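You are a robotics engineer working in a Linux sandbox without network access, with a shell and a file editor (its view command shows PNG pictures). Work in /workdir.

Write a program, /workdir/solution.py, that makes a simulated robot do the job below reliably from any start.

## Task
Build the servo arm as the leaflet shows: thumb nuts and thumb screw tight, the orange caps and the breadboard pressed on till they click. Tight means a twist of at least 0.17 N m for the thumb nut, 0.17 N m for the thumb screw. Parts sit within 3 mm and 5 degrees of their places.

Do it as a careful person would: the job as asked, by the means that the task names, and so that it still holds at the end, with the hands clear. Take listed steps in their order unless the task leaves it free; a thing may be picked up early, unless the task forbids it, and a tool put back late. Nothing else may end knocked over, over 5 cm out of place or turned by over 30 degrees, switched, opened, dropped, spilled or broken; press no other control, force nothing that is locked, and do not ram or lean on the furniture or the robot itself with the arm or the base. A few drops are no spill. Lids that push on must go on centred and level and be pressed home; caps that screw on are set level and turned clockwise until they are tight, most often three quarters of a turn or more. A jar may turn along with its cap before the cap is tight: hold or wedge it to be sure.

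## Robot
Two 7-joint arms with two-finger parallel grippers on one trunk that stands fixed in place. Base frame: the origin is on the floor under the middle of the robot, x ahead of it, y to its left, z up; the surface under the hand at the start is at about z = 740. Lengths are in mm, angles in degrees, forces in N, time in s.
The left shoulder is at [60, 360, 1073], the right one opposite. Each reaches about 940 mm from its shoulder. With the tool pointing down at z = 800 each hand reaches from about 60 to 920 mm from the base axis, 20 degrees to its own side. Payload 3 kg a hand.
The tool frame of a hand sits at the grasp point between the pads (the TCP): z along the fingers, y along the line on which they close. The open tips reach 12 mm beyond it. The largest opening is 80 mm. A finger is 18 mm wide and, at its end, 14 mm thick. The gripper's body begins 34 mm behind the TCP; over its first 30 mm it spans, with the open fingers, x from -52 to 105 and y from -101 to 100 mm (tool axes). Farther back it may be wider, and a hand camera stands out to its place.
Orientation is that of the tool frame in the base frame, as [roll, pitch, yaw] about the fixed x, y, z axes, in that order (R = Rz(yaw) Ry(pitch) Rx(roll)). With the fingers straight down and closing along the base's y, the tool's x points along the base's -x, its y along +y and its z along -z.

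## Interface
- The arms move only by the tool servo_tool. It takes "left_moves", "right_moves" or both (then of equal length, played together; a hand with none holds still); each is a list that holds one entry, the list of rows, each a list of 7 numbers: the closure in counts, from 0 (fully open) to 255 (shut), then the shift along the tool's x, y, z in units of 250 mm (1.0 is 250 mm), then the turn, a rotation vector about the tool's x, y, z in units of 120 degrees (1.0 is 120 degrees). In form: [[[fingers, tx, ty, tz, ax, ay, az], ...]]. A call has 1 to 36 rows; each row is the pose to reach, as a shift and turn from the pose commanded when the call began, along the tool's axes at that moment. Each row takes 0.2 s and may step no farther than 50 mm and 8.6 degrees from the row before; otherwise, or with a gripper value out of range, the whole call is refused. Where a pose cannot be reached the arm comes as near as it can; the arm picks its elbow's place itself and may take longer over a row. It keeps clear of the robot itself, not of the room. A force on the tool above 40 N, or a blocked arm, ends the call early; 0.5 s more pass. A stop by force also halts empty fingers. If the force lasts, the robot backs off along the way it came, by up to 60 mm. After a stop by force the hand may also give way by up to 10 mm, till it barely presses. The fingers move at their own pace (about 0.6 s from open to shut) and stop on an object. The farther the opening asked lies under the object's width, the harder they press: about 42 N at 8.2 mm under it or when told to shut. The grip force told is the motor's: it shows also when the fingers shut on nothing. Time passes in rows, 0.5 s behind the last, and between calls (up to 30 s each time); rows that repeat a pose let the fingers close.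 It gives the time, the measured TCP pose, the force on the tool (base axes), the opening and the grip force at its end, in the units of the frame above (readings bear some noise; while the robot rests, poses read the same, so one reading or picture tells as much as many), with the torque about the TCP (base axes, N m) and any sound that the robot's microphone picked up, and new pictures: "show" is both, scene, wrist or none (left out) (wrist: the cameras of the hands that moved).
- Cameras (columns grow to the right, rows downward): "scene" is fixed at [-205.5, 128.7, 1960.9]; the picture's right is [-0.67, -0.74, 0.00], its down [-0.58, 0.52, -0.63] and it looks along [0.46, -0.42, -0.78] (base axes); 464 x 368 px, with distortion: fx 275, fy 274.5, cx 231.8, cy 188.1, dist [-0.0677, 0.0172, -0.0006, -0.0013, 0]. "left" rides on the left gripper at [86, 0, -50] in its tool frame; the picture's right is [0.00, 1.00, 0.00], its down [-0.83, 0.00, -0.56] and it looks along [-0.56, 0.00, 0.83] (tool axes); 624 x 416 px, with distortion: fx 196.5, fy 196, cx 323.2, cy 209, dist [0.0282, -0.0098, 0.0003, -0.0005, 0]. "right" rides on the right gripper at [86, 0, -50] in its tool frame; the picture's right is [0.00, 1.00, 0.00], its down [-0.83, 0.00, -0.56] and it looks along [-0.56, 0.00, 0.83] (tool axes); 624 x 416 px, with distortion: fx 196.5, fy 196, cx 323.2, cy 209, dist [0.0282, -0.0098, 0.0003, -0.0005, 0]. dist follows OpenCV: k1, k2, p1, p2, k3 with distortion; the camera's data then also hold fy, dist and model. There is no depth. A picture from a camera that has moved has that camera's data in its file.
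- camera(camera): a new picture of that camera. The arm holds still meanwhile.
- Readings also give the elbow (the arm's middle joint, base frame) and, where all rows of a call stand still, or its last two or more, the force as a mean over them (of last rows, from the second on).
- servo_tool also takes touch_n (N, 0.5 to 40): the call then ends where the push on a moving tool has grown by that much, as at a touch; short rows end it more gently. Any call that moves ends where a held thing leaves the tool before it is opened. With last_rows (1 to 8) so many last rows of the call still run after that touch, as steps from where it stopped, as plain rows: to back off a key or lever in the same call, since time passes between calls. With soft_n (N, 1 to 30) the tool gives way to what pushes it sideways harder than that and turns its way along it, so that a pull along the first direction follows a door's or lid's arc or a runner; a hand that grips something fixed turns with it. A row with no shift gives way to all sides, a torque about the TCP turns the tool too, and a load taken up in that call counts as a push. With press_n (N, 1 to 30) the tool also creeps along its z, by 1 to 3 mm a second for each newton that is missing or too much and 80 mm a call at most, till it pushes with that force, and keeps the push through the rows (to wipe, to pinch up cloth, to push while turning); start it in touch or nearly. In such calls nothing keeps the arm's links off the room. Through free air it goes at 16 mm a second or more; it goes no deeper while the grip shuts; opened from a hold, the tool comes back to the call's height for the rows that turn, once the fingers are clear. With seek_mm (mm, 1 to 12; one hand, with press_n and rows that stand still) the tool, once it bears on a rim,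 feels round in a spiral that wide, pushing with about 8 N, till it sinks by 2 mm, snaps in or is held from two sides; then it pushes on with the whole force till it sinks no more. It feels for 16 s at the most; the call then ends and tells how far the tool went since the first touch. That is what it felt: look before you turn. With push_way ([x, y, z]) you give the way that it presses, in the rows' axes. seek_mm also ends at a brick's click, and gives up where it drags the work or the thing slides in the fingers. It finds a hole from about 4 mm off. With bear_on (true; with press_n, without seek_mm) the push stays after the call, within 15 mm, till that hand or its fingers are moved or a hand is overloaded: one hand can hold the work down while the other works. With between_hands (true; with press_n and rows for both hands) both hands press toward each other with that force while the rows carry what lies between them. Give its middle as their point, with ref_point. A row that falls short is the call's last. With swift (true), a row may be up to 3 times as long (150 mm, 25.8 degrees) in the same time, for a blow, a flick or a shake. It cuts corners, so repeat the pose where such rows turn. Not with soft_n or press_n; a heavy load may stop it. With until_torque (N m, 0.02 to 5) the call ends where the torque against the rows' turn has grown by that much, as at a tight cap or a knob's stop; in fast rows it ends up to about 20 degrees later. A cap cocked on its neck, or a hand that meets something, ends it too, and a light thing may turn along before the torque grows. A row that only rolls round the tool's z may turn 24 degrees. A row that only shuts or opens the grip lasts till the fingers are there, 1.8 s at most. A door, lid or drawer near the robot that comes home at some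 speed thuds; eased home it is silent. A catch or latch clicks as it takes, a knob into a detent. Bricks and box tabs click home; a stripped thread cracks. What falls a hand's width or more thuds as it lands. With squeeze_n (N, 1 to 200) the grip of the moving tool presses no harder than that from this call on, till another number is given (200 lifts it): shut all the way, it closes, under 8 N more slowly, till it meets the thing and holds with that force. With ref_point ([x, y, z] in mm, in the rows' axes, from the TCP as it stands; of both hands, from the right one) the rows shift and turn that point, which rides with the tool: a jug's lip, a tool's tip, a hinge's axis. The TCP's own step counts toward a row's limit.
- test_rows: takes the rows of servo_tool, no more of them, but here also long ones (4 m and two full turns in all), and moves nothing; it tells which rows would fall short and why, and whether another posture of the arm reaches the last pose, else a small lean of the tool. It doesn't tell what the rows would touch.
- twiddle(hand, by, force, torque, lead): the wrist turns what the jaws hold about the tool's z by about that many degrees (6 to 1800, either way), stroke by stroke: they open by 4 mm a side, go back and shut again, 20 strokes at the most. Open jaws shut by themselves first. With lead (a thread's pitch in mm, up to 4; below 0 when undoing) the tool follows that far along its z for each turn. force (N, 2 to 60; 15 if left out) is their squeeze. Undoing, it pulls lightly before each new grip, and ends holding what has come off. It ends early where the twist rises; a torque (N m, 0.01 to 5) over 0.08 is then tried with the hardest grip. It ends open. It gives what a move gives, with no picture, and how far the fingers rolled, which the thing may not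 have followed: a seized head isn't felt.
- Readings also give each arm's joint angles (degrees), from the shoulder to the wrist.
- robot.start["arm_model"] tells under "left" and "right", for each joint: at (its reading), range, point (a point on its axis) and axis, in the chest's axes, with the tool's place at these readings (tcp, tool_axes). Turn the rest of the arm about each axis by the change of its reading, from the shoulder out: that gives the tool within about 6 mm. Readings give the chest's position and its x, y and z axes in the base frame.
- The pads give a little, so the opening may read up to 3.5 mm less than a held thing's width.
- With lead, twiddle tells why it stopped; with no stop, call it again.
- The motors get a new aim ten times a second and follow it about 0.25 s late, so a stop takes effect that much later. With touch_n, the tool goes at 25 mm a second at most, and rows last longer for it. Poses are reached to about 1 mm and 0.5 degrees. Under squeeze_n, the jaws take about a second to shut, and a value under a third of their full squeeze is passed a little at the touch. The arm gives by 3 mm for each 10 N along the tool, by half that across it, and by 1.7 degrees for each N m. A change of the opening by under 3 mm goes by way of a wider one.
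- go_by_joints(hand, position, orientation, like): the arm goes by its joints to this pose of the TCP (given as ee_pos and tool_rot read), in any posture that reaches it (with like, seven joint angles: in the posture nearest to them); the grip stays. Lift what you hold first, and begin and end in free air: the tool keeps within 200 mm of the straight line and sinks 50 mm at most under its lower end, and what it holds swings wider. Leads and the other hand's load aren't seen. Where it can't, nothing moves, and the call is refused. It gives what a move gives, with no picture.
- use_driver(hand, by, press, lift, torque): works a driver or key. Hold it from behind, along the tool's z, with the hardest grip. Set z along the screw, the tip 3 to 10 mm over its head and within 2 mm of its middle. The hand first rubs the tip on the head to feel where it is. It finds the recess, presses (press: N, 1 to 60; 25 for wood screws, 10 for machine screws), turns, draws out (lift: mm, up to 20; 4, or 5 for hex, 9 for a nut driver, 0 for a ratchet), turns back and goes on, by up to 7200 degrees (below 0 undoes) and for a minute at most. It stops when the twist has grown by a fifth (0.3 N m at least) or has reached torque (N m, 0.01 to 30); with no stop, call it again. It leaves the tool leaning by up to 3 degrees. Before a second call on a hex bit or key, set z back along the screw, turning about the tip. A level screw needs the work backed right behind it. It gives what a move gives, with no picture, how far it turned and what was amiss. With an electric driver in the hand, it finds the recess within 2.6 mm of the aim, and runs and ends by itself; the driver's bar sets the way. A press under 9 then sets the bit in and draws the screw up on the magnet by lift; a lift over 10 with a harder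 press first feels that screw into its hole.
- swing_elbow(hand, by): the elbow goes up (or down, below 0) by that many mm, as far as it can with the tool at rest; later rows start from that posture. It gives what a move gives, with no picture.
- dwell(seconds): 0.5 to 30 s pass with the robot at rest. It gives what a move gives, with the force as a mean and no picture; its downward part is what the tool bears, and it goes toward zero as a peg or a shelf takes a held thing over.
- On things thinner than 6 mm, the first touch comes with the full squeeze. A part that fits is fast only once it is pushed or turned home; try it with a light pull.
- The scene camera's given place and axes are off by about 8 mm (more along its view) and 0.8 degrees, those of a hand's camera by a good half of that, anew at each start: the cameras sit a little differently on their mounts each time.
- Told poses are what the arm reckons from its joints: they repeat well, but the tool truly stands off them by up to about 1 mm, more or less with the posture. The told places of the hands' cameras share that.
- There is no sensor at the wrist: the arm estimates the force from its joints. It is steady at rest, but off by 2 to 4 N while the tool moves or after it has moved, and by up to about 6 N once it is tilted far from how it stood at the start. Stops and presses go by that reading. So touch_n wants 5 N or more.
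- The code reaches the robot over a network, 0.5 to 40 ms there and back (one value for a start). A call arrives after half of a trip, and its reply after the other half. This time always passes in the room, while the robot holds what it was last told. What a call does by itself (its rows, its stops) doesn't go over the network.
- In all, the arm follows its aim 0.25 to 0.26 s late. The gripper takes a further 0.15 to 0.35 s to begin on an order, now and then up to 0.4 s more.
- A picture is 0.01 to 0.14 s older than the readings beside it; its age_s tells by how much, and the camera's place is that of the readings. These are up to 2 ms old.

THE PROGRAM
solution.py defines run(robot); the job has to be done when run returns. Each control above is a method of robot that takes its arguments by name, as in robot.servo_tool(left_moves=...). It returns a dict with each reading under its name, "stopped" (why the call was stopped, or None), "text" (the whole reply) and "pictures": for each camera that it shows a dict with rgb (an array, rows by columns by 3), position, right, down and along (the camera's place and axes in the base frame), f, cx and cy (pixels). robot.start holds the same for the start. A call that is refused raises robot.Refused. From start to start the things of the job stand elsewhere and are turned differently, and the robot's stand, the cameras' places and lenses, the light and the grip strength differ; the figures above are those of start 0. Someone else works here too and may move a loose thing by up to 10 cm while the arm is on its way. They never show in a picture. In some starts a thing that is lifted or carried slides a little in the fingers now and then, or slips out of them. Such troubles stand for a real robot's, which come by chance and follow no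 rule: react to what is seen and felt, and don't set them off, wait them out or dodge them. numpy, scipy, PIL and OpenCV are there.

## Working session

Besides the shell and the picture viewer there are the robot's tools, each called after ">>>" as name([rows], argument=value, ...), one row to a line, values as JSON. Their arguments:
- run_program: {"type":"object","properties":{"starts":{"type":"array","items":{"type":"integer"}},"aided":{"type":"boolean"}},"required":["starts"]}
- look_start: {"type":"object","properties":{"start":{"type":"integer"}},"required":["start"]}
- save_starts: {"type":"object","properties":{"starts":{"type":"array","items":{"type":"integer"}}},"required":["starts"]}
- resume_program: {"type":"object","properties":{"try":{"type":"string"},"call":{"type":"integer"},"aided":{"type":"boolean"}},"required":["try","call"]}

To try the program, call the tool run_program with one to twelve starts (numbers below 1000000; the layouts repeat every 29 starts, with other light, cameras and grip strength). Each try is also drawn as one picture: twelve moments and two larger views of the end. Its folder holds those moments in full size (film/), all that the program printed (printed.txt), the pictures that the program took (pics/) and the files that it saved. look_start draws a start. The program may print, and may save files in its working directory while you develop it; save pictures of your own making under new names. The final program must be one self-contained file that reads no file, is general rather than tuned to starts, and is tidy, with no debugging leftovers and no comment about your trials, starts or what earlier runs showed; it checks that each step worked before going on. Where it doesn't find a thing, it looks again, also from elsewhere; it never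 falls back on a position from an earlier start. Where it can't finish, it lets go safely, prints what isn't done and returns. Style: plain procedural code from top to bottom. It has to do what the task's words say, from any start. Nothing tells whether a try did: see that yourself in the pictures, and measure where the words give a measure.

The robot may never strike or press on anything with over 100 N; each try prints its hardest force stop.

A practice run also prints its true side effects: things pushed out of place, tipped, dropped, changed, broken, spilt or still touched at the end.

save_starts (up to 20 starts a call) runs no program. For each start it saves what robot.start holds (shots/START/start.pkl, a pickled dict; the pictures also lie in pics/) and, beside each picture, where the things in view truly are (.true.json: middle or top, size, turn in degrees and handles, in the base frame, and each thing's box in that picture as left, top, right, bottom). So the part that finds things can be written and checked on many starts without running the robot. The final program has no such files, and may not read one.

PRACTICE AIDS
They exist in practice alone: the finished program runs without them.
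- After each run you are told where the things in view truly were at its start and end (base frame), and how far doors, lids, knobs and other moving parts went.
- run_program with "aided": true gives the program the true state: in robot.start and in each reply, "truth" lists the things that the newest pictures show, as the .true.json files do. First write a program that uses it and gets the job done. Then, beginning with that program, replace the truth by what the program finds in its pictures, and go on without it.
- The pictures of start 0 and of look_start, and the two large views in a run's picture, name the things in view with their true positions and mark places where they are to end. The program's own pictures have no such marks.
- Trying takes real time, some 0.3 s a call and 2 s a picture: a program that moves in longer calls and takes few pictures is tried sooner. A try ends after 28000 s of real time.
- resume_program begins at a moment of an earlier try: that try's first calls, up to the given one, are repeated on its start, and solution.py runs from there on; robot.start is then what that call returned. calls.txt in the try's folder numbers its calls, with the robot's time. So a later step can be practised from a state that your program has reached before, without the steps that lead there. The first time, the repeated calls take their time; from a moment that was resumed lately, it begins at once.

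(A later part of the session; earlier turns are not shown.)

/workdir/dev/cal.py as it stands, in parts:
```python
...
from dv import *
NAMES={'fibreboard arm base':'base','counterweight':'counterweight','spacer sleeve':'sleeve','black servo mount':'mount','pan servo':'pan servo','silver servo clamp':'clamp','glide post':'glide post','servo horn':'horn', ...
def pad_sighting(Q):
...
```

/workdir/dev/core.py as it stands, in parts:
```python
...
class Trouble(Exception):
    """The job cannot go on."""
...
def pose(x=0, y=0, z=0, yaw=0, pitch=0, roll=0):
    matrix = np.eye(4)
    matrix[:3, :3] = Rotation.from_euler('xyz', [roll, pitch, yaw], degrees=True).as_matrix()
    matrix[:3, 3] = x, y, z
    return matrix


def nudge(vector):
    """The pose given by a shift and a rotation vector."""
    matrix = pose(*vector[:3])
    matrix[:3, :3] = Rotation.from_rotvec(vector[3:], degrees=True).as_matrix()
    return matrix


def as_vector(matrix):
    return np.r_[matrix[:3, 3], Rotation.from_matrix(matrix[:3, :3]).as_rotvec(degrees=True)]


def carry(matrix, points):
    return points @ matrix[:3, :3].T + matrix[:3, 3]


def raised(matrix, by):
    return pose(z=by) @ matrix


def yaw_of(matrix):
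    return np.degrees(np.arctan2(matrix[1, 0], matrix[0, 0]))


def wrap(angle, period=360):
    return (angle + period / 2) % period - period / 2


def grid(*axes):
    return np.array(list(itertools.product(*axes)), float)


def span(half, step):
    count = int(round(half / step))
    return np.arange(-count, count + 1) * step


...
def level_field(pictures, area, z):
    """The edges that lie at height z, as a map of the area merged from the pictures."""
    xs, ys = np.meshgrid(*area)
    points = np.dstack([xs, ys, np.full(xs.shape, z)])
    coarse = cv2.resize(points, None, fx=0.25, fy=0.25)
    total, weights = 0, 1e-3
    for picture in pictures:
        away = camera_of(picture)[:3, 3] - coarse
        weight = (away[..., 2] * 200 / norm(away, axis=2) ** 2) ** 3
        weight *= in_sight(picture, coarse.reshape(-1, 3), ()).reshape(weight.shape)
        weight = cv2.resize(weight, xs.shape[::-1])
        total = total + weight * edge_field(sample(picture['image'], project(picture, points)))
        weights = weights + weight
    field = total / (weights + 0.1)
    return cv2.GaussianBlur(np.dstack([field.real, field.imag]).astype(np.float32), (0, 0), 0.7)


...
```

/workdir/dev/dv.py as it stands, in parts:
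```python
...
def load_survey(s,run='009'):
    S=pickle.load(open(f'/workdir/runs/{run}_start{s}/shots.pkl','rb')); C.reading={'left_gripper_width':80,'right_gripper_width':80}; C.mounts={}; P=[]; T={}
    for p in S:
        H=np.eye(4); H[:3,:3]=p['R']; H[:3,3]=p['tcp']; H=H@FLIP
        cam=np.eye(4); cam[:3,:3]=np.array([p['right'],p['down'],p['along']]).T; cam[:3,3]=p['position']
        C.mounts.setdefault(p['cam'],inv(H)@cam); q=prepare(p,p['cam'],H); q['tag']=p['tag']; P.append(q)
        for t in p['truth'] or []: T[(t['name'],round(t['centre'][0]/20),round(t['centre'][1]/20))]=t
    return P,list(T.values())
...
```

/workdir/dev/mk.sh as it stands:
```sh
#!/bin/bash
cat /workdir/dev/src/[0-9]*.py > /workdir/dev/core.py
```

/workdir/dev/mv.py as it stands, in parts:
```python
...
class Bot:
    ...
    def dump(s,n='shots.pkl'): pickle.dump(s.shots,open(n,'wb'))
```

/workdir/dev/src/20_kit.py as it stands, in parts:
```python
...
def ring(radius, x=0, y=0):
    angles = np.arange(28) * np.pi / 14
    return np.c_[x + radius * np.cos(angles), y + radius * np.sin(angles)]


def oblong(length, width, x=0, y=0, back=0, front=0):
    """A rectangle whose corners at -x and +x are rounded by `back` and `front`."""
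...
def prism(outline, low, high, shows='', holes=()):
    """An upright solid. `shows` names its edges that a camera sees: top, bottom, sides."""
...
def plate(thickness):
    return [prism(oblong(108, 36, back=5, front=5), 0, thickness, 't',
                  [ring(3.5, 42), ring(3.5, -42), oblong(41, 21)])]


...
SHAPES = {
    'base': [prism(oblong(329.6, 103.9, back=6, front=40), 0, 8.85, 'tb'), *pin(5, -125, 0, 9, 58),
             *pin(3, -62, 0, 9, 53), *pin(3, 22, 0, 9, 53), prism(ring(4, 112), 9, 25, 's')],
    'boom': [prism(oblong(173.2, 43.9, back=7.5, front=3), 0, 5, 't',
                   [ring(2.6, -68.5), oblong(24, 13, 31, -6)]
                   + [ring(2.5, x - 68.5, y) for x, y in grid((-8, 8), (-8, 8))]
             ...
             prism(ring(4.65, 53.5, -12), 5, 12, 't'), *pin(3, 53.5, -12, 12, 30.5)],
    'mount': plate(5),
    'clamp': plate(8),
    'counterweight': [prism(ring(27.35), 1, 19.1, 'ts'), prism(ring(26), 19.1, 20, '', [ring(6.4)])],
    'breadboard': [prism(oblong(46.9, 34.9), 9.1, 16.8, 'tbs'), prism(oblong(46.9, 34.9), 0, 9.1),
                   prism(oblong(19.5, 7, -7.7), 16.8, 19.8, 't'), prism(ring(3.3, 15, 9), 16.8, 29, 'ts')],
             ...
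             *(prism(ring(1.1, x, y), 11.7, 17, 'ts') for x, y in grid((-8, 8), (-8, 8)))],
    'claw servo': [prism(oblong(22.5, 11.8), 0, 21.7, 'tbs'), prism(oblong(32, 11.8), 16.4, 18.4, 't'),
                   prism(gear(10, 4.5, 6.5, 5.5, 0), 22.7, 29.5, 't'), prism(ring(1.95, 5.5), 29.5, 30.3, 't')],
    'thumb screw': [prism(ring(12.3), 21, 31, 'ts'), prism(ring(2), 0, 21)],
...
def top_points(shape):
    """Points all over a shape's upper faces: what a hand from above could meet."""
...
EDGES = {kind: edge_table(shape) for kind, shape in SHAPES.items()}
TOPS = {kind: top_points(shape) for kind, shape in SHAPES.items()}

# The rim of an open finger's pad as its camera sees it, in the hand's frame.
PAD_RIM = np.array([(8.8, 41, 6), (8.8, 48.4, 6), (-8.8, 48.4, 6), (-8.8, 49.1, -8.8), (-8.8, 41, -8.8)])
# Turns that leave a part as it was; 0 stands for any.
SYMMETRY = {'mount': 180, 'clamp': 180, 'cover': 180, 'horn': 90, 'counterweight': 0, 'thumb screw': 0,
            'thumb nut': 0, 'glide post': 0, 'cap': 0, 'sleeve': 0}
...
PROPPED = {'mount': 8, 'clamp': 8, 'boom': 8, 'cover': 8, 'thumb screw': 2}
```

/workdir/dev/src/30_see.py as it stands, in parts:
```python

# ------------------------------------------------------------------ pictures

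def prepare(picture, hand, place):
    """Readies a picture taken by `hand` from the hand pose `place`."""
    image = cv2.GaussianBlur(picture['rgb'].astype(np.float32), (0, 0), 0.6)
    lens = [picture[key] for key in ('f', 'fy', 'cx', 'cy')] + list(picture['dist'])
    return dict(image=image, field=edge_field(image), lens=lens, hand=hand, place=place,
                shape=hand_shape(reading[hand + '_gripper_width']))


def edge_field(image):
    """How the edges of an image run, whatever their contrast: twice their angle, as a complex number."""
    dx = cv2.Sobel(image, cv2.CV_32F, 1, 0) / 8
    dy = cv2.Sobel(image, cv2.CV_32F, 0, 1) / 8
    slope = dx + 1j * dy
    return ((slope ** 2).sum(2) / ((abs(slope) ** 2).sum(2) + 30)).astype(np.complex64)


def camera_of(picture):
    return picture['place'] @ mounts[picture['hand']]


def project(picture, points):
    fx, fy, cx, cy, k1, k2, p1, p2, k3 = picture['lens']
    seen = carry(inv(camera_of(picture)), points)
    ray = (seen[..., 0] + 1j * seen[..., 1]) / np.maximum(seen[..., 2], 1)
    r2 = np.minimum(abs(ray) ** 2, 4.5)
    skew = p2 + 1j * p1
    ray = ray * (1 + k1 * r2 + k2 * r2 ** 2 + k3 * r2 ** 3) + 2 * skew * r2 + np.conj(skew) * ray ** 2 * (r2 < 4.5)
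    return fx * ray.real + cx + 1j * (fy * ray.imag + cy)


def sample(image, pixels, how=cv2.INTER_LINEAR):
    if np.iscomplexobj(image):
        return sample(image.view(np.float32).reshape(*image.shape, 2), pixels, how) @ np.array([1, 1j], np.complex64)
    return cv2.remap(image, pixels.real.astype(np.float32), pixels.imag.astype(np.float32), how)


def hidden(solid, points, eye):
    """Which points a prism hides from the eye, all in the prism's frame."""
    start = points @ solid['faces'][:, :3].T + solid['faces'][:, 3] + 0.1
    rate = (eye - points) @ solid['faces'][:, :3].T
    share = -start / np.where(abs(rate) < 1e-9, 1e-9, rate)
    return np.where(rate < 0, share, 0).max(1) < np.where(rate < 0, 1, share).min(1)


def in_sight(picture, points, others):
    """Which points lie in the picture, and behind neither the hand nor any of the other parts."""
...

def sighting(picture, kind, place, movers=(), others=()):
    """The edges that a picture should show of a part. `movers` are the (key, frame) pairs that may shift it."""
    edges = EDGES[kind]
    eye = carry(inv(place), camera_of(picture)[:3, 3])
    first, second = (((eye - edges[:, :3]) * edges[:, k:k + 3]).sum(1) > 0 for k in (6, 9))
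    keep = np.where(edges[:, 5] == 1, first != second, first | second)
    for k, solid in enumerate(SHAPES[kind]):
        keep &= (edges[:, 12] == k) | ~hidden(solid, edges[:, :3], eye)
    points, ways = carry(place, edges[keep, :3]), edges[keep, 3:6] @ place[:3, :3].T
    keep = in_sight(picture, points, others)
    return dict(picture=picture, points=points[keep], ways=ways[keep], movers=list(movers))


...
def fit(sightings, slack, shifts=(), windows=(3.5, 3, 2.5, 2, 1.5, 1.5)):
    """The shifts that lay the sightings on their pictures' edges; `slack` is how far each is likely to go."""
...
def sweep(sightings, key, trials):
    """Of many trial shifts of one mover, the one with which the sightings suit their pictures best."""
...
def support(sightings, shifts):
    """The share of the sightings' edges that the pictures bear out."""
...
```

View /workdir/view/m.png

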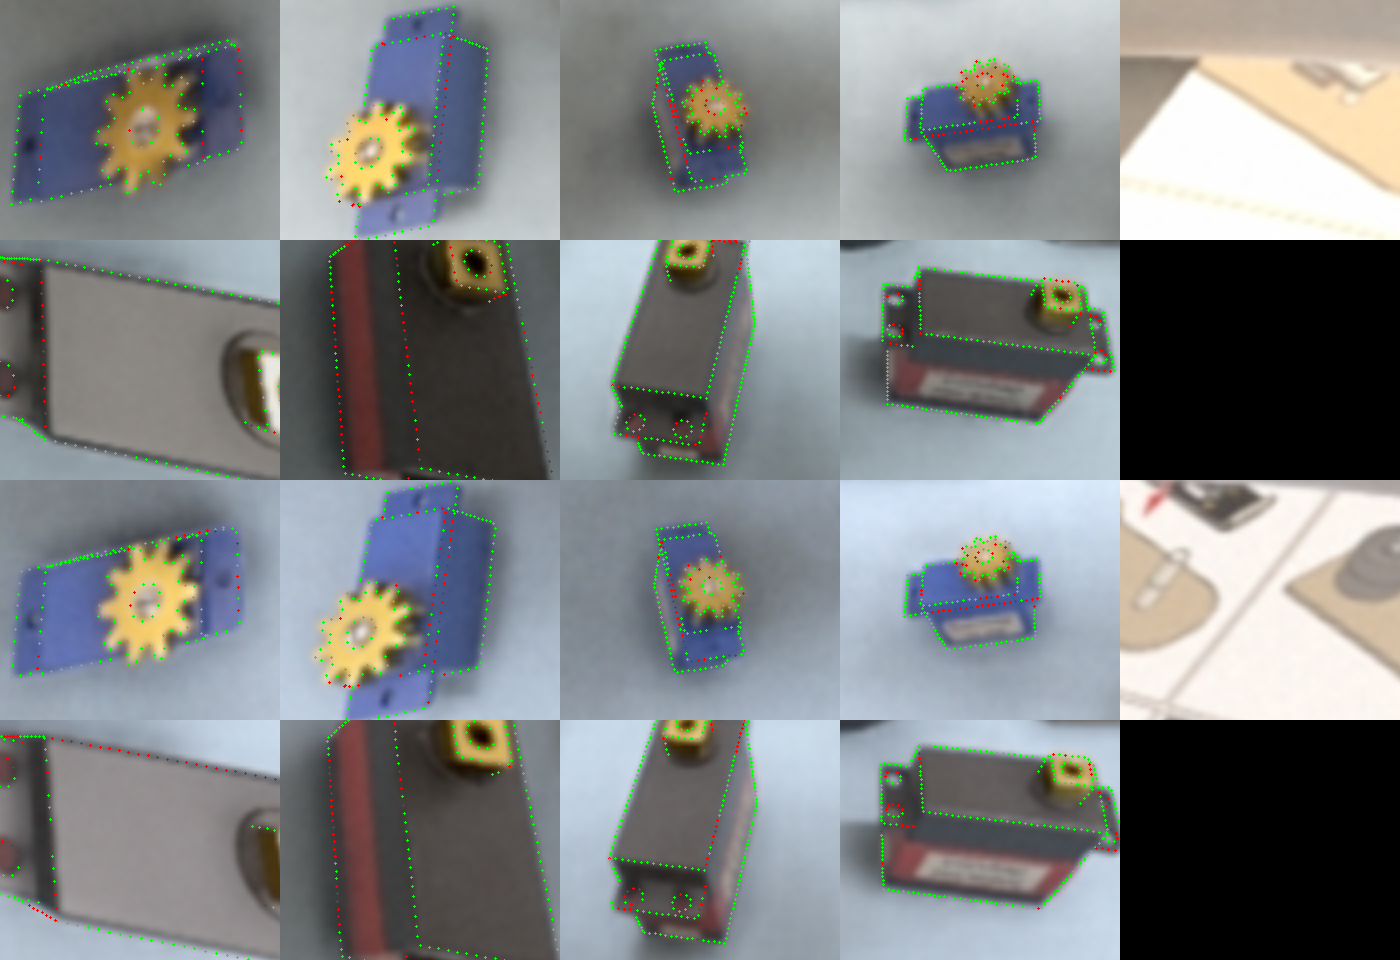

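```bash
cd /workdir/dev/src; python - <<'E'
s=open('20_kit.py').read()
s=s.replace("""prism(oblong(32, 11.8), 16.4, 18.4, 't'),
""","""prism(oblong(32, 11.4), 16.4, 18.4, 't'),
""")
s=s.replace("""    'mount': plate(5),
    'clamp': plate(8),
""","""    'clamp': plate(8),
    'mount': plate(5),
""")
a=s.index("# The rim of an open"); b=s.index("# Turns that")
s=s[:a]+"""# The edges of an open finger's pad that stand out in its camera's view, in the hand's frame.
PAD_EDGES = np.array([[(8.8, 41, 5.9), (8.8, 48.4, 5.9)], [(8.8, 48.4, 6), (-8.8, 48.4, 6)],
                      [(-8.8, 49.4, 6), (-8.8, 49.4, -9)], [(-8.8, 49, -9.1), (-8.8, 41, -9.1)]])
"""+s[b:]
s+='''# Grasps, as x, y and height of the finger tips on the part, the hand's turn on it (None: any), and the width.
GRASPS = {
    'base': (22, 0, 25, None, 6),
    'counterweight': (0, 0, 9, None, 56),
    'sleeve': (0, 0, 10, None, 16),
    'glide post': (0, 0, 32, None, 16),
    'mount': (0, 0, 1.6, 0, 36),
    'pan servo': (0, 0, 27.2, 0, 19.7),
    'clamp': (0, 0, 2, 0, 36),
    'thumb nut': (0, 0, 5, None, 24.5),
    'horn': (0, 0, 4, None, 32),
    'boom': (-15, 0, -3, 0, 44),
    'thumb screw': (0, 0, 23, None, 24.6),
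    'claw servo': (-7.5, 0, 17.4, 0, 11.8),
    'right claw finger': (-8, -2.1, 7, -10.7, 8.7),
    'left claw finger': (-8, 2.1, 7, 10.7, 8.7),
    'cover': (0, 0, 0.7, 0, 46),
    'cap': (0, 0, 5.5, None, 14),
    'breadboard': (0, 0, 5, 0, 35),
}
# The leaflet: each part, the part that guides it, its place on that one, and how far it slides down to get there.
STEPS = [dict(zip(('kind', 'host', 'place', 'slide'), row)) for row in (
    ('counterweight', 'base', (-125, 0, 9), 49),
    ('counterweight', 'base', (-125, 0, 29), 29),
    ('sleeve', 'base', (-62, 0, 9), 44),
    ('sleeve', 'base', (22, 0, 9), 44),
    ('glide post', 'base', (112, 0, 9), 19),
    ('mount', 'base', (-20, 0, 33), 20),
    ('pan servo', 'mount', (0, 0, -21), 26),
    ('clamp', 'base', (-20, 0, 38), 15),
    ('thumb nut', 'base', (-62, 0, 46), 7),
    ('thumb nut', 'base', (22, 0, 46), 7),
    ('horn', 'pan servo', (10, 0, 38.3), 5.7),
    ('boom', 'horn', (68.5, 0, 11.7), 5.3),
    ('thumb screw', 'boom', (-68.5, 0, -16), 21),
    ('claw servo', 'boom', (31, -6, -11.4), 16.4),
    ('right claw finger', 'boom', (87.9, -13.15, 12), 18.5),
    ('left claw finger', 'boom', (87.9, 13.15, 12), 18.5),
    ('cover', 'boom', (53.5, 0, 18), 12.5),
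    ('cap', 'boom', (53.5, -12, 22), 8.5),
    ('cap', 'boom', (53.5, 12, 22), 8.5),
    ('breadboard', 'base', (-125, 0, 49), 9),
)]

'''
open('20_kit.py','w').write(s)
s=open('30_see.py').read()
s=s.replace("""    lens = [picture[key] for key in ('f', 'fy', 'cx', 'cy')] + list(picture['dist'])
""","""    lens = [float(value) for value in (picture['f'], picture['fy'], picture['cx'], picture['cy'], *picture['dist'])]
""")
s=s.replace("""    slope = dx + 1j * dy
    return ((slope ** 2).sum(2) / ((abs(slope) ** 2).sum(2) + 30)).astype(np.complex64)
""","""    xx, yy, xy = (np.einsum('ijk,ijk->ij', a, b) for a, b in ((dx, dx), (dy, dy), (dx, dy)))
    return (xx - yy + 2j * xy) / (xx + yy + 30)
""")
s=s.replace("seen = carry(inv(camera_of(picture)), points)","seen = carry(inv(camera_of(picture)).astype(points.dtype), points)")
s=s.replace('''def sighting(picture, kind, place, movers=(), others=()):
    """The edges that a picture should show of a part. `movers` are the (key, frame) pairs that may shift it."""
    edges = EDGES[kind]
    eye = carry(inv(place), camera_of(picture)[:3, 3])
    first, second = (((eye - edges[:, :3]) * edges[:, k:k + 3]).sum(1) > 0 for k in (6, 9))
    keep = np.where(edges[:, 5] == 1, first != second, first | second)
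    for k, solid in enumerate(SHAPES[kind]):
        keep &= (edges[:, 12] == k) | ~hidden(solid, edges[:, :3], eye)
    points, ways = carry(place, edges[keep, :3]), edges[keep, 3:6] @ place[:3, :3].T
    keep = in_sight(picture, points, others)
''','''def edges_facing(kind, eye):
    """The edges of a part by itself that an eye sees, in the part's frame."""
    edges = EDGES[kind]
    first, second = (((eye - edges[:, :3]) * edges[:, k:k + 3]).sum(1) > 0 for k in (6, 9))
    keep = np.where(edges[:, 5] == 1, first != second, first | second)
    for k, solid in enumerate(SHAPES[kind]):
        keep &= (edges[:, 12] == k) | ~hidden(solid, edges[:, :3], eye)
    return edges[keep]


def sighting(picture, kind, place, movers=(), others=(), within=260):
    """The edges that a picture should show of a part. `movers` are the (key, frame) pairs that may shift it."""
    eye = camera_of(picture)[:3, 3]
    edges = edges_facing(kind, carry(inv(place), eye))
    points, ways = carry(place, edges[:, :3]), edges[:, 3:6] @ place[:3, :3].T
    keep = (norm(points - eye, axis=1) < within) & in_sight(picture, points, others)
''')
open('30_see.py','w').write(s)
E
cat > 25_move.py <<'E'

# ------------------------------------------------------------------ the robot

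HANDS = ('left', 'right')
SIDE = {'left': 1, 'right': -1}
FLIP = np.diag([-1.0, 1, -1, 1])
TIP = 12

robot = None
reading = None                     # the robot's latest reply
closure = {'left': 0, 'right': 0}  # what each gripper was last told
mounts = {}                        # each camera's pose on its hand
parts = []                         # each with its kind, pose and state: loose, held or built
built = {}                         # the part of each kind that went on last
mat = {}                           # the mat's height, the outline of the kit on it, and the rests


def hand_pose(hand):
    roll, pitch, yaw = reading[hand + '_tool_rot']
    return pose(*reading[hand + '_ee_pos'], yaw, pitch, roll) @ FLIP


def shoulder_to_wrist(hand, place):
    return place[:3, 3] + 207 * place[:3, 2] - (60, 360 * SIDE[hand], 1073)


def wrist_turn(hand, place):
    """How far the last joint stands from the middle of its range."""
    x, y, _ = shoulder_to_wrist(hand, place)
    return wrap(yaw_of(place) - np.degrees(np.arctan2(y, x)) + 45 * SIDE[hand])


def reach_to_spare(hand, place):
    wrist = shoulder_to_wrist(hand, place)
    along = wrist @ place[:3, 2]
    return 719 - np.hypot(along, np.sqrt(wrist @ wrist - along ** 2) - 88)


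def servo(hand, places, **options):
    """Takes a hand through a list of poses, one row each."""
    global reading
    back = inv(hand_pose(hand) @ FLIP)
    rows = [[closure[hand], *(as_vector(back @ place @ FLIP) / np.repeat([250, 120], 3)).tolist()] for place in places]
    reading = robot.servo_tool(**{hand + '_moves': [rows]}, **options)
    return not reading['stopped']


def move(hand, target, step=40, rest=0, **options):
    """Moves a hand straight to a pose, `step` mm a row, turning the way that its wrist can."""
    start = hand_pose(hand)
    turn = wrap(yaw_of(target) - yaw_of(start))
    turn += 360 * round((wrist_turn(hand, target) - wrist_turn(hand, start) - turn) / 360)
    first, last = (as_vector(pose(yaw=-yaw_of(place)) @ place) for place in (start, target))
    lean = last[3:] - first[3:]
    shift = target[:3, 3] - start[:3, 3]
    count = int(max(norm(shift) / step, np.hypot(turn, norm(lean)) / 8)) + 1
    places = [pose(*start[:3, 3] + share * shift, yaw_of(start) + share * turn)
              @ nudge(np.r_[0, 0, 0, first[3:] + share * lean]) for share in np.arange(1, count + 1) / count]
    places += [target] * rest
    return all(servo(hand, places[k:k + 20], **options) for k in range(0, len(places), 20))


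def settle(hand, target, within=0.25):
    """Moves to a pose and works off what the joints' friction leaves."""
    for _ in range(5):
        move(hand, target, step=10, rest=2)
        error = as_vector(inv(target) @ hand_pose(hand))
        if norm(error[:2]) < within and abs(error[2]) < 2 * within and norm(error[3:]) < 0.4:
            break


def set_fingers(hand, width):
    closure[hand] = int(np.clip(round(255 * (1 - width / 80)), 0, 255))
    servo(hand, [hand_pose(hand)] * 3)


def held_by(hand):
    return next((part for part in parts if part['state'] == 'held' and part['hand'] == hand), None)


def standing_points(things):
    return np.vstack([carry(part['pose'], TOPS[part['kind']]) for part in things if part['state'] != 'held']
                     + [mat['rests']])


def travel(hand, target):
    """Goes to a pose over the top of everything on the mat."""
    load = held_by(hand)
    hang = max(TIP, -load['grip'][2, 3]) if load else TIP
    start = hand_pose(hand)
    height = max(standing_points(parts)[:, 2].max() + hang + 14, start[2, 3] - 40, target[2, 3])
    if height > start[2, 3] + 2:
        move(hand, raised(start, height - start[2, 3]), step=20)
    move(hand, raised(target, height - target[2, 3]), step=30 if load else 45)
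    if height > target[2, 3] + 2:
        move(hand, target, step=20)


def park(hand):
    """Takes a hand up and to its own side, out of the other's way."""
    if SIDE[hand] * hand_pose(hand)[1, 3] < 400 or hand_pose(hand)[2, 3] < mat['height'] + 150:
        travel(hand, pose(560, 430 * SIDE[hand], mat['height'] + 190))


def take_over(hand):
    park(HANDS[hand == 'left'])

E
cat > 40_find.py <<'E'

# ------------------------------------------------------------------ finding parts

def take_picture(hand):
    global reading
    reading = robot.camera(camera=hand)
    return prepare(reading['pictures'][hand], hand, hand_pose(hand))


def level_field(pictures, area, z):
    """The edges that lie at height z, as a map of the area merged from the pictures."""
    xs, ys = np.meshgrid(*area)
    points = np.dstack([xs, ys, np.full(xs.shape, z)]).astype(np.float32)
    coarse = cv2.resize(points, None, fx=0.2, fy=0.2)
    total, weights = 0, 0.1
    for picture in pictures:
        away = camera_of(picture)[:3, 3] - coarse
        weight = (away[..., 2] * 200 / norm(away, axis=2) ** 2) ** 3
        weight *= in_sight(picture, coarse.reshape(-1, 3), ()).reshape(weight.shape)
        weight = cv2.resize(weight.astype(np.float32), xs.shape[::-1])
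        total = total + weight * edge_field(sample(picture['image'], project(picture, points)))
        weights = weights + weight
    field = total / weights
    return cv2.GaussianBlur(np.dstack([field.real, field.imag]), (0, 0), 0.7)


def likely_places(kind, z, pictures, area, fields, others):
    """The poses at height z, off the other parts, where a part's upper outlines suit the pictures best."""
    edges = edges_facing(kind, np.array([0, 0, 1e5]))
    edges = edges[edges[:, 11] == 1]
    levels = 2 * np.round((z + edges[:, 2]) / 2)
    pitch = area[0][1] - area[0][0]
    spots, twists = (edges[:, 0] + 1j * edges[:, 1]) / pitch, (edges[:, 6] + 1j * edges[:, 7]) ** 2
    half = int(abs(spots).max()) + 2
    free = np.ones((len(area[1]), len(area[0])), np.float32)
    for part in others:
        cells = (carry(part['pose'], TOPS[part['kind']])[:, :2] - (area[0][0], area[1][0])) / pitch
        cv2.fillConvexPoly(free, cv2.convexHull(cells.astype(np.int32)), 0)
    free = cv2.erode(free, np.ones((3, 3)))[..., None]
    period = SYMMETRY.get(kind, 360) or 1
    found = []
    for yaw in np.arange(0, period, 90 / half):
        turn, merit = np.exp(1j * np.radians(yaw)), 0
        for level in np.unique(levels):
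            here = levels == level
            if here.mean() < 0.08:
                continue
            if level not in fields:
                fields[level] = level_field(pictures, area, level)
            stencil = np.zeros((2 * half + 1, 2 * half + 1), np.complex64)
            cells = np.round(spots[here] * turn + half * (1 + 1j))
            np.add.at(stencil, (cells.imag.astype(int), cells.real.astype(int)), twists[here] * turn ** 2)
            padded = cv2.copyMakeBorder(fields[level] * free, half, half, half, half, cv2.BORDER_CONSTANT)
            merit = merit + cv2.matchTemplate(padded, np.dstack([stencil.real, stencil.imag]), cv2.TM_CCORR)
        peaks = (merit == cv2.dilate(merit, np.ones((9, 9)))) & (merit > 0.5 * merit.max())
        found += [(merit[i, j], area[0][j], area[1][i], yaw) for i, j in zip(*np.nonzero(peaks))]
    kept = []
    for _, x, y, yaw in sorted(found, reverse=True):
        if all(np.hypot(x - a, y - b) > 12 or abs(wrap(yaw - c, period)) > 50 for a, b, c in kept):
            kept.append((x, y, yaw))
        if len(kept) == (4 if half > 30 else 24):
            break
    return [pose(x, y, z, yaw) for x, y, yaw in kept]


def check_place(kind, place, pictures, others):
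    """Fits a part near a pose in the pictures that show it best: how well they bear it out, and its pose."""
    movers = [('part', place)]
    distances = [norm(camera_of(picture)[:3, 3] - place[:3, 3]) for picture in pictures]
    views = [(sighting(pictures[k], kind, place, movers, others, 400), distances[k]) for k in np.argsort(distances)[:6]]
    views = [seen for seen, _ in sorted(views, key=lambda view: -len(view[0]['points']) / view[1] ** 2)[:4]]
    shifts = fit(views, {'part': (3, 3, 0.3, 0, 0, 3 if SYMMETRY.get(kind, 360) else 0)})
    return support(views, shifts), place @ nudge(shifts['part'] * (1, 1, 0, 1, 1, 1))


def find(kind, pictures, area, fields, least=0.48):
    """Adds a part of this kind that the pictures show on the mat and that is not known yet."""
    others = [part for part in parts if part['state'] != 'held']
    for lift in {PROPPED.get(kind, 0): None, 0: None}:
        places = likely_places(kind, mat['height'] + lift, pictures, area, fields, others)
        merit, place = max((check_place(kind, place, pictures, others) for place in places),
                           key=lambda result: result[0], default=(0, None))
        if merit > least:
            parts.append(dict(kind=kind, pose=place, state='loose'))
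            return parts[-1]
    return None


def missing_kinds():
    wanted = ['base'] + [step['kind'] for step in STEPS]
    have = [part['kind'] for part in parts]
    return [kind for kind in SHAPES for _ in range(wanted.count(kind) - have.count(kind))]


def pad_sighting(pictures):
    """The open fingers' pads in the mean of one camera's pictures, which blurs all else."""
    image = np.mean([picture['image'] for picture in pictures], 0)
    starts, ends = np.vstack([PAD_EDGES, PAD_EDGES * (1, -1, 1)]).transpose(1, 0, 2)
    shares = np.linspace(0.15, 0.85, 30)[:, None, None]
    ways = (ends - starts) / norm(ends - starts, axis=1, keepdims=True)
    return dict(picture=dict(pictures[0], image=image, field=edge_field(image), place=np.eye(4)),
                points=(starts + shares * (ends - starts)).reshape(-1, 3), ways=np.tile(ways, (30, 1)),
                movers=[(pictures[0]['hand'], np.eye(4))])


def lift_all(by):
    mat['height'] += by
    for part in parts:
        if part['state'] != 'held':
            part['pose'] = raised(part['pose'], by)


def calibrate(pictures, pads, windows):
    """Fits the cameras' mounts, the mat's height and the known parts to all the pictures at once."""
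    slack = {'mat': (0, 0, 4, 0, 0, 0)}
    sightings = list(pads)
    for hand in HANDS:
        slack[hand], slack[hand, 'arm'] = (2, 2, 2, 0.6, 0.6, 0.6), (0.5, 0.5, 0.5, 0, 0, 0)
    for k, part in enumerate(parts):
        slack[k] = (2, 2, 0, 0, 0, 1)
        others = [other for other in parts if other is not part]
        for n, picture in enumerate(pictures):
            hand, place = picture['hand'], picture['place']
            slack['picture', n] = (0.3, 0.3, 0.3, 0.03, 0.03, 0.03)
            movers = [(hand, place), (('picture', n), place), ((hand, 'arm'), np.eye(4)), ('mat', np.eye(4)),
                      (k, part['pose'])]
            sightings.append(sighting(picture, part['kind'], part['pose'], movers, others))
    shifts = fit(sightings, slack, windows=windows)
    for hand in HANDS:
        mounts[hand] = inv(nudge(shifts[hand])) @ mounts[hand]
    for k, part in enumerate(parts):
        part['pose'] = part['pose'] @ nudge(shifts[k])
    lift_all(shifts['mat'][2])


def photograph_mat(rise=0, turn=0):
    """Pictures of the whole working area, taken by each hand over its half."""
    pictures = []
    for hand in HANDS:
        take_over(hand)
        closure[hand] = 0
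        for x, y, yaw in ((670, 250, 0), (790, 230, 0), (760, 110, -90), (660, 180, -90), (660, 40, 0), (740, -10, -30)):
            move(hand, pose(x, y * SIDE[hand], mat['height'] + 130 + rise, (yaw + turn) * SIDE[hand]), rest=1)
            pictures.append(take_picture(hand))
    return pictures


def survey():
    """Calibrates the hand cameras and finds the kit."""
    mat.update(height=747, rests=np.array([[700, 0, 810]]))
    for hand in HANDS:
        told = robot.start['pictures'][hand]
        camera = np.vstack([np.array([told[key] for key in ('right', 'down', 'along', 'position')]).T, (0, 0, 0, 1)])
        mounts[hand] = inv(hand_pose(hand)) @ camera
    pictures = photograph_mat()
    pads = [pad_sighting([picture for picture in pictures if picture['hand'] == hand]) for hand in HANDS]
    for hand, seen in zip(HANDS, pads):
        rough = sweep([seen], hand, grid(span(12, 1), span(12, 1), span(15, 1), [0], [0], [0]))
        mounts[hand] = inv(nudge(fit([seen], {hand: (3, 3, 3, 0, 0, 0)}, {hand: rough})[hand])) @ mounts[hand]
    fields = {}
    for kind in ('base', 'boom', 'clamp', 'mount', 'counterweight', 'counterweight'):
        find(kind, pictures, (np.arange(530, 940, 2), np.arange(-410, 410, 2)), fields, least=0.35)
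    calibrate(pictures, pads, (5, 5, 4, 4, 3, 3, 2.5, 2))
    parts.clear()
    for rise, turn in ((25, 25), (-10, -25), (None, None)):
        fields = {}
        for kind in missing_kinds():
            find(kind, pictures, (np.arange(550, 920, 1.5), np.arange(-390, 390, 1.5)), fields)
        if not missing_kinds():
            break
        if rise is None:
            raise Trouble('cannot find the ' + ', '.join(missing_kinds()))
        pictures += photograph_mat(rise, turn)
    calibrate(pictures, pads, (2.5, 2, 1.5, 1.5))
    built['base'] = next(part for part in parts if part['kind'] == 'base')
    built['base']['state'] = 'built'
    propped = [part for part in parts if part['pose'][2, 3] > mat['height'] + 1]
    mat['rests'] = np.vstack([rest_points(part) for part in propped] + [np.empty((0, 3))])
    mat['kit'] = cv2.convexHull(standing_points(parts)[:, :2].astype(np.float32))


def rest_points(part):
    """The top of the rests or the holder that a part came on."""
    outlines, top = {
        'mount': ([oblong(8, 48, -30), oblong(8, 48, 30)], 0), 'clamp': ([oblong(8, 48, -30), oblong(8, 48, 30)], 0),
        'boom': ([oblong(8, 56, -45), oblong(8, 56, 55)], 0), 'cover': ([oblong(36, 8, 0, -12), oblong(36, 8, 0, 12)], 0),
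        'thumb screw': ([ring(8)], 21)}[part['kind']]
    return carry(part['pose'], top_points([prism(outline, top - 1, top) for outline in outlines]))

E
cd /workdir; dev/mk.sh; cat > dev/fake.py <<'E'
import sys,time; sys.path.insert(0,'/workdir/dev')
from dv import *
from cal import NAMES
class R: pass
def offline_survey(s):
    P,T=load_survey(s); P=[p for p in P if p['tag']!='start']; M=dict(C.mounts)
    d=pickle.load(open(f'/workdir/shots/{s}/start.pkl','rb')); C.robot=R(); C.robot.start=d; C.reading=d; C.parts.clear(); C.built.clear()
    C.photograph_mat=lambda *a:list(P)
    C.survey(); return P,T
if __name__=='__main__':
  cp=C.check_place; log={}
  def chk(kind,*a):
    r=cp(kind,*a); log.setdefault(kind,[]).append(r); return r
  C.check_place=chk
  for s in map(int,sys.argv[1:]):
    t0=time.time(); log.clear(); P,T=offline_survey(s); err=[]
    for t in T:
        k=NAMES[t['name']]; q=min((p for p in C.parts if p['kind']==k),key=lambda p:norm(p['pose'][:2,3]-t['centre'][:2]))
        err.append((norm(q['pose'][:2,3]-t['centre'][:2]),abs(wrap(yaw_of(q['pose'])-t['yaw'],SYMMETRY.get(k,360) or 1e-3))))
    print(s,f'{time.time()-t0:.0f}s mat {C.mat["height"]:.2f}',C.mounts['left'][:3,3],C.mounts['right'][:3,3],np.max(err,0),flush=True)
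    o=[]
    for k,L in log.items():
        tr=lambda pl:any(p['kind']==k and norm(p['pose'][:3,3]-pl[:3,3])<3 and abs(wrap(yaw_of(p['pose'])-yaw_of(pl),SYMMETRY.get(k,360) or 1))<6 for p in C.parts)
        o.append(f"{k[:7]} {max(m for m,pl in L if tr(pl))*100:.0f}/{max([0]+[m for m,pl in L if not tr(pl)])*100:.0f}")
    print('   ',' '.join(o))
    pickle.dump((C.parts,C.built,C.mat,C.mounts),open(f'/tmp/sv{s}.pkl','wb'))
E
export OMP_NUM_THREADS=1 OPENBLAS_NUM_THREADS=1; (python dev/fake.py 0 3 7 12 > /tmp/o1 2>&1 &  python dev/fake.py 17 22 24 27 > /tmp/o2 2>&1; wait); cat /tmp/o1 /tmp/o2
```

```text
0 47s mat 749.02 [-86.75   0.31  59.31] [-81.83   2.86  53.51] [1.15 0.38]
    base 79/56 boom 78/35 clamp 94/73 mount 87/39 counter 92/33 breadbo 84/73 pan ser 76/63 right c 67/22 left cl 61/32 cover 89/35 horn 78/29 claw se 75/51 thumb s 86/0 thumb n 96/31 glide p 93/24 cap 87/25 sleeve 90/0
3 47s mat 748.21 [-91.02   1.93  55.14] [-88.54  -1.62  50.48] [1.14 0.51]
    base 71/52 boom 70/42 clamp 90/72 mount 79/33 counter 90/28 breadbo 79/66 pan ser 77/65 right c 67/22 left cl 65/23 cover 93/55 horn 74/28 claw se 65/40 thumb s 90/0 thumb n 92/30 glide p 91/23 cap 95/29 sleeve 84/0
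Traceback (most recent call last):
  File "/workdir/dev/fake.py", line 16, in <module>
    t0=time.time(); log.clear(); P,T=offline_survey(s); err=[]
                                     ~~~~~~~~~~~~~~^^^
  File "/workdir/dev/fake.py", line 9, in offline_survey
    C.survey(); return P,T
    ~~~~~~~~^^
  File "/workdir/dev/core.py", line 706, in survey
    raise Trouble('cannot find the ' + ', '.join(missing_kinds()))
core.Trouble: cannot find the claw servo
17 59s mat 749.01 [-84.48   2.14  51.51] [-88.03  -1.68  50.73] [0.85 3.34]
    base 72/55 boom 65/32 clamp 94/76 mount 78/56 counter 73/31 breadbo 68/58 pan ser 60/47 right c 58/15 left cl 50/19 cover 72/51 horn 53/30 claw se 52/43 thumb s 76/17 thumb n 62/36 glide p 93/24 cap 83/34 sleeve 81/30
22 60s mat 748.77 [-87.5   -0.48  53.82] [-90.55   0.94  57.58] [  1.24 179.63]
    base 81/57 boom 83/45 clamp 91/72 mount 85/36 counter 92/32 breadbo 82/69 pan ser 78/65 right c 67/26 left cl 65/29 cover 91/55 horn 75/31 claw se 50/34 thumb s 92/25 thumb n 94/33 glide p 93/29 cap 92/32 sleeve 90/24
24 39s mat 749.42 [-84.59  -2.79  52.91] [-80.3    1.72  47.29] [1.19 0.23]
    base 83/55 boom 83/44 clamp 89/62 mount 85/33 counter 88/32 breadbo 80/66 pan ser 69/58 right c 75/27 left cl 70/26 cover 91/32 horn 80/27 claw se 69/50 thumb s 84/0 thumb n 94/37 glide p 94/42 cap 96/31 sleeve 84/0
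27 38s mat 749.06 [-88.13   7.66  57.67] [-85.74  -0.09  50.99] [  1.06 179.81]
    base 84/57 boom 80/42 clamp 96/77 mount 86/30 counter 84/29 breadbo 75/63 pan ser 69/57 right c 72/25 left cl 65/25 cover 91/36 horn 83/28 claw se 49/32 thumb s 88/0 thumb n 93/28 glide p 84/28 cap 92/36 sleeve 85/0
```

```bash
cd /workdir/dev/src; python - <<'E'
s=open('40_find.py').read()
s=s.replace("""    edges = edges[edges[:, 11] == 1]
    levels""","""    edges = edges[edges[:, 11] == 1]
    edges = edges[np.minimum(*((edges[:, 3:5] * np.roll(edges[:, 3:5], k, 0)).sum(1) for k in (-1, 1))) > 0.6]
    levels""")
s=s.replace("""        if len(kept) == (4 if half > 30 else 24):
            break
    return [pose(x, y, z, yaw) for x, y, yaw in kept]
""","""        if len(kept) == (3 if half > 30 else 10):
            break
    return [pose(x, y, z, yaw + flip) for x, y, yaw in kept for flip in ((0, 180) if period == 360 else (0,))]
""")
s=s.replace("""        if all(np.hypot(x - a, y - b) > 12 or abs(wrap(yaw - c, period)) > 50 for a, b, c in kept):""","""        if all(np.hypot(x - a, y - b) > 8 or abs(wrap(yaw - c, min(period, 180))) > 30 for a, b, c in kept):""")
s=s.replace("""    shifts = fit(views, {'part': (3, 3, 0.3, 0, 0, 3 if SYMMETRY.get(kind, 360) else 0)})
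""","""    turn = 5 if SYMMETRY.get(kind, 360) else 0
    rough = sweep(views, 'part', grid(span(4.5, 1.5), span(4.5, 1.5), [0], [0], [0], span(2 * turn, 5)))
    shifts = fit(views, {'part': (3, 3, 0.3, 0, 0, turn)}, {'part': rough}, (3, 2.5, 2, 1.5))
""")
s=s.replace("""    calibrate(pictures, pads, (5, 5, 4, 4, 3, 3, 2.5, 2))
""","""    calibrate(pictures, pads, (7, 6, 5, 5, 4, 4))
    calibrate(pictures, pads, (4, 3, 3, 2.5, 2, 2))
""")
open('40_find.py','w').write(s)
E
cd /workdir; dev/mk.sh; export OMP_NUM_THREADS=1 OPENBLAS_NUM_THREADS=1; (python dev/fake.py 3 7 12 > /tmp/o1 2>&1 &  python -m cProfile -s tottime dev/fake.py 17 22 27 > /tmp/o2 2>&1; wait); cat /tmp/o1; head -28 /tmp/o2 | cut -c1-250
```

```text
3 39s mat 748.21 [-91.02   1.93  55.14] [-88.54  -1.62  50.48] [1.15 0.49]
    base 71/52 boom 70/42 clamp 90/71 mount 79/32 counter 90/33 breadbo 80/67 pan ser 77/64 right c 67/17 left cl 65/25 cover 93/50 horn 73/62 claw se 64/43 thumb s 90/0 thumb n 92/36 glide p 91/24 cap 95/28 sleeve 84/0
7 42s mat 749.37 [-90.74  -0.8   55.74] [-80.68  -0.25  49.37] [2.25 0.29]
    base 70/57 boom 75/40 clamp 86/70 mount 71/33 counter 93/33 breadbo 82/72 pan ser 74/62 right c 58/25 left cl 55/33 cover 87/32 horn 72/57 claw se 64/43 thumb s 95/26 thumb n 95/37 glide p 95/24 cap 89/26 sleeve 92/0
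12 42s mat 749.06 [-92.53  -1.08  51.42] [-85.96  -0.73  48.51] [1.   0.35]
    base 78/55 boom 86/48 clamp 95/71 mount 86/37 counter 91/33 breadbo 84/72 pan ser 76/64 right c 69/29 left cl 66/31 cover 96/54 horn 78/64 claw se 71/48 thumb s 93/0 thumb n 96/30 glide p 92/22 cap 94/28 sleeve 88/0
17 42s mat 749.04 [-84.47   2.11  51.5 ] [-88.02  -1.71  50.69] [0.85 0.83]
    base 78/55 boom 83/44 clamp 98/75 mount 84/36 counter 88/30 breadbo 79/67 pan ser 70/56 right c 67/28 left cl 59/30 cover 94/51 horn 75/64 claw se 73/50 thumb s 89/0 thumb n 90/30 glide p 94/25 cap 94/33 sleeve 88/0
22 42s mat 748.78 [-87.44  -0.5   53.81] [-90.56   0.87  57.59] [1.23 1.19]
    base 82/58 boom 84/46 clamp 94/73 mount 85/35 counter 92/33 breadbo 83/70 pan ser 78/65 right c 68/30 left cl 62/26 cover 93/58 horn 74/61 claw se 71/46 thumb s 92/26 thumb n 95/34 glide p 93/30 cap 94/32 sleeve 90/0
27 45s mat 749.07 [-88.13   7.67  57.67] [-85.74  -0.09  50.98] [1.06 0.27]
    base 84/58 boom 80/42 clamp 96/78 mount 86/35 counter 85/30 breadbo 74/63 pan ser 70/57 right c 71/22 left cl 66/34 cover 90/54 horn 83/65 claw se 73/49 thumb s 87/0 thumb n 93/27 glide p 83/36 cap 92/27 sleeve 83/0
         18330873 function calls (18312323 primitive calls) in 128.638 seconds

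   Ordered by: internal time

   ncalls  tottime  percall  cumtime  percall filename:lineno(function)
     9536   86.755    0.009   86.755    0.009 {matchTemplate}
   936915    5.436    0.000    5.436    0.000 {method 'reduce' of 'numpy.ufunc' objects}
    68170    4.261    0.000    6.389    0.000 core.py:388(project)
       81    3.673    0.045  100.488    1.241 core.py:561(likely_places)
    29502    3.010    0.000    3.010    0.000 {remap}
    32012    2.535    0.000    5.043    0.000 core.py:404(hidden)
     5082    2.358    0.000   10.249    0.002 core.py:412(in_sight)
   188613    2.229    0.000    2.229    0.000 core.py:41(carry)
   330782    1.771    0.000    2.544    0.000 _index_tricks_impl.py:344(__getitem__)
      544    1.423    0.003    9.334    0.017 core.py:480(fit)
     2304    1.282    0.001    1.282    0.001 {built-in method numpy._core._multiarray_umath.c_einsum}
     6144    1.054    0.000    1.054    0.000 {method 'nonzero' of 'numpy.ndarray' objects}
      535    0.782    0.001    3.932    0.007 core.py:508(sweep)
   190714    0.757    0.000    1.731    0.000 _linalg.py:557(inv)
    12470    0.711    0.000    3.942    0.000 core.py:466(nearest_edges)
     9536    0.626    0.000    0.626    0.000 {copyMakeBorder}
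     6144    0.609    0.000    0.609    0.000 {dilate}
```

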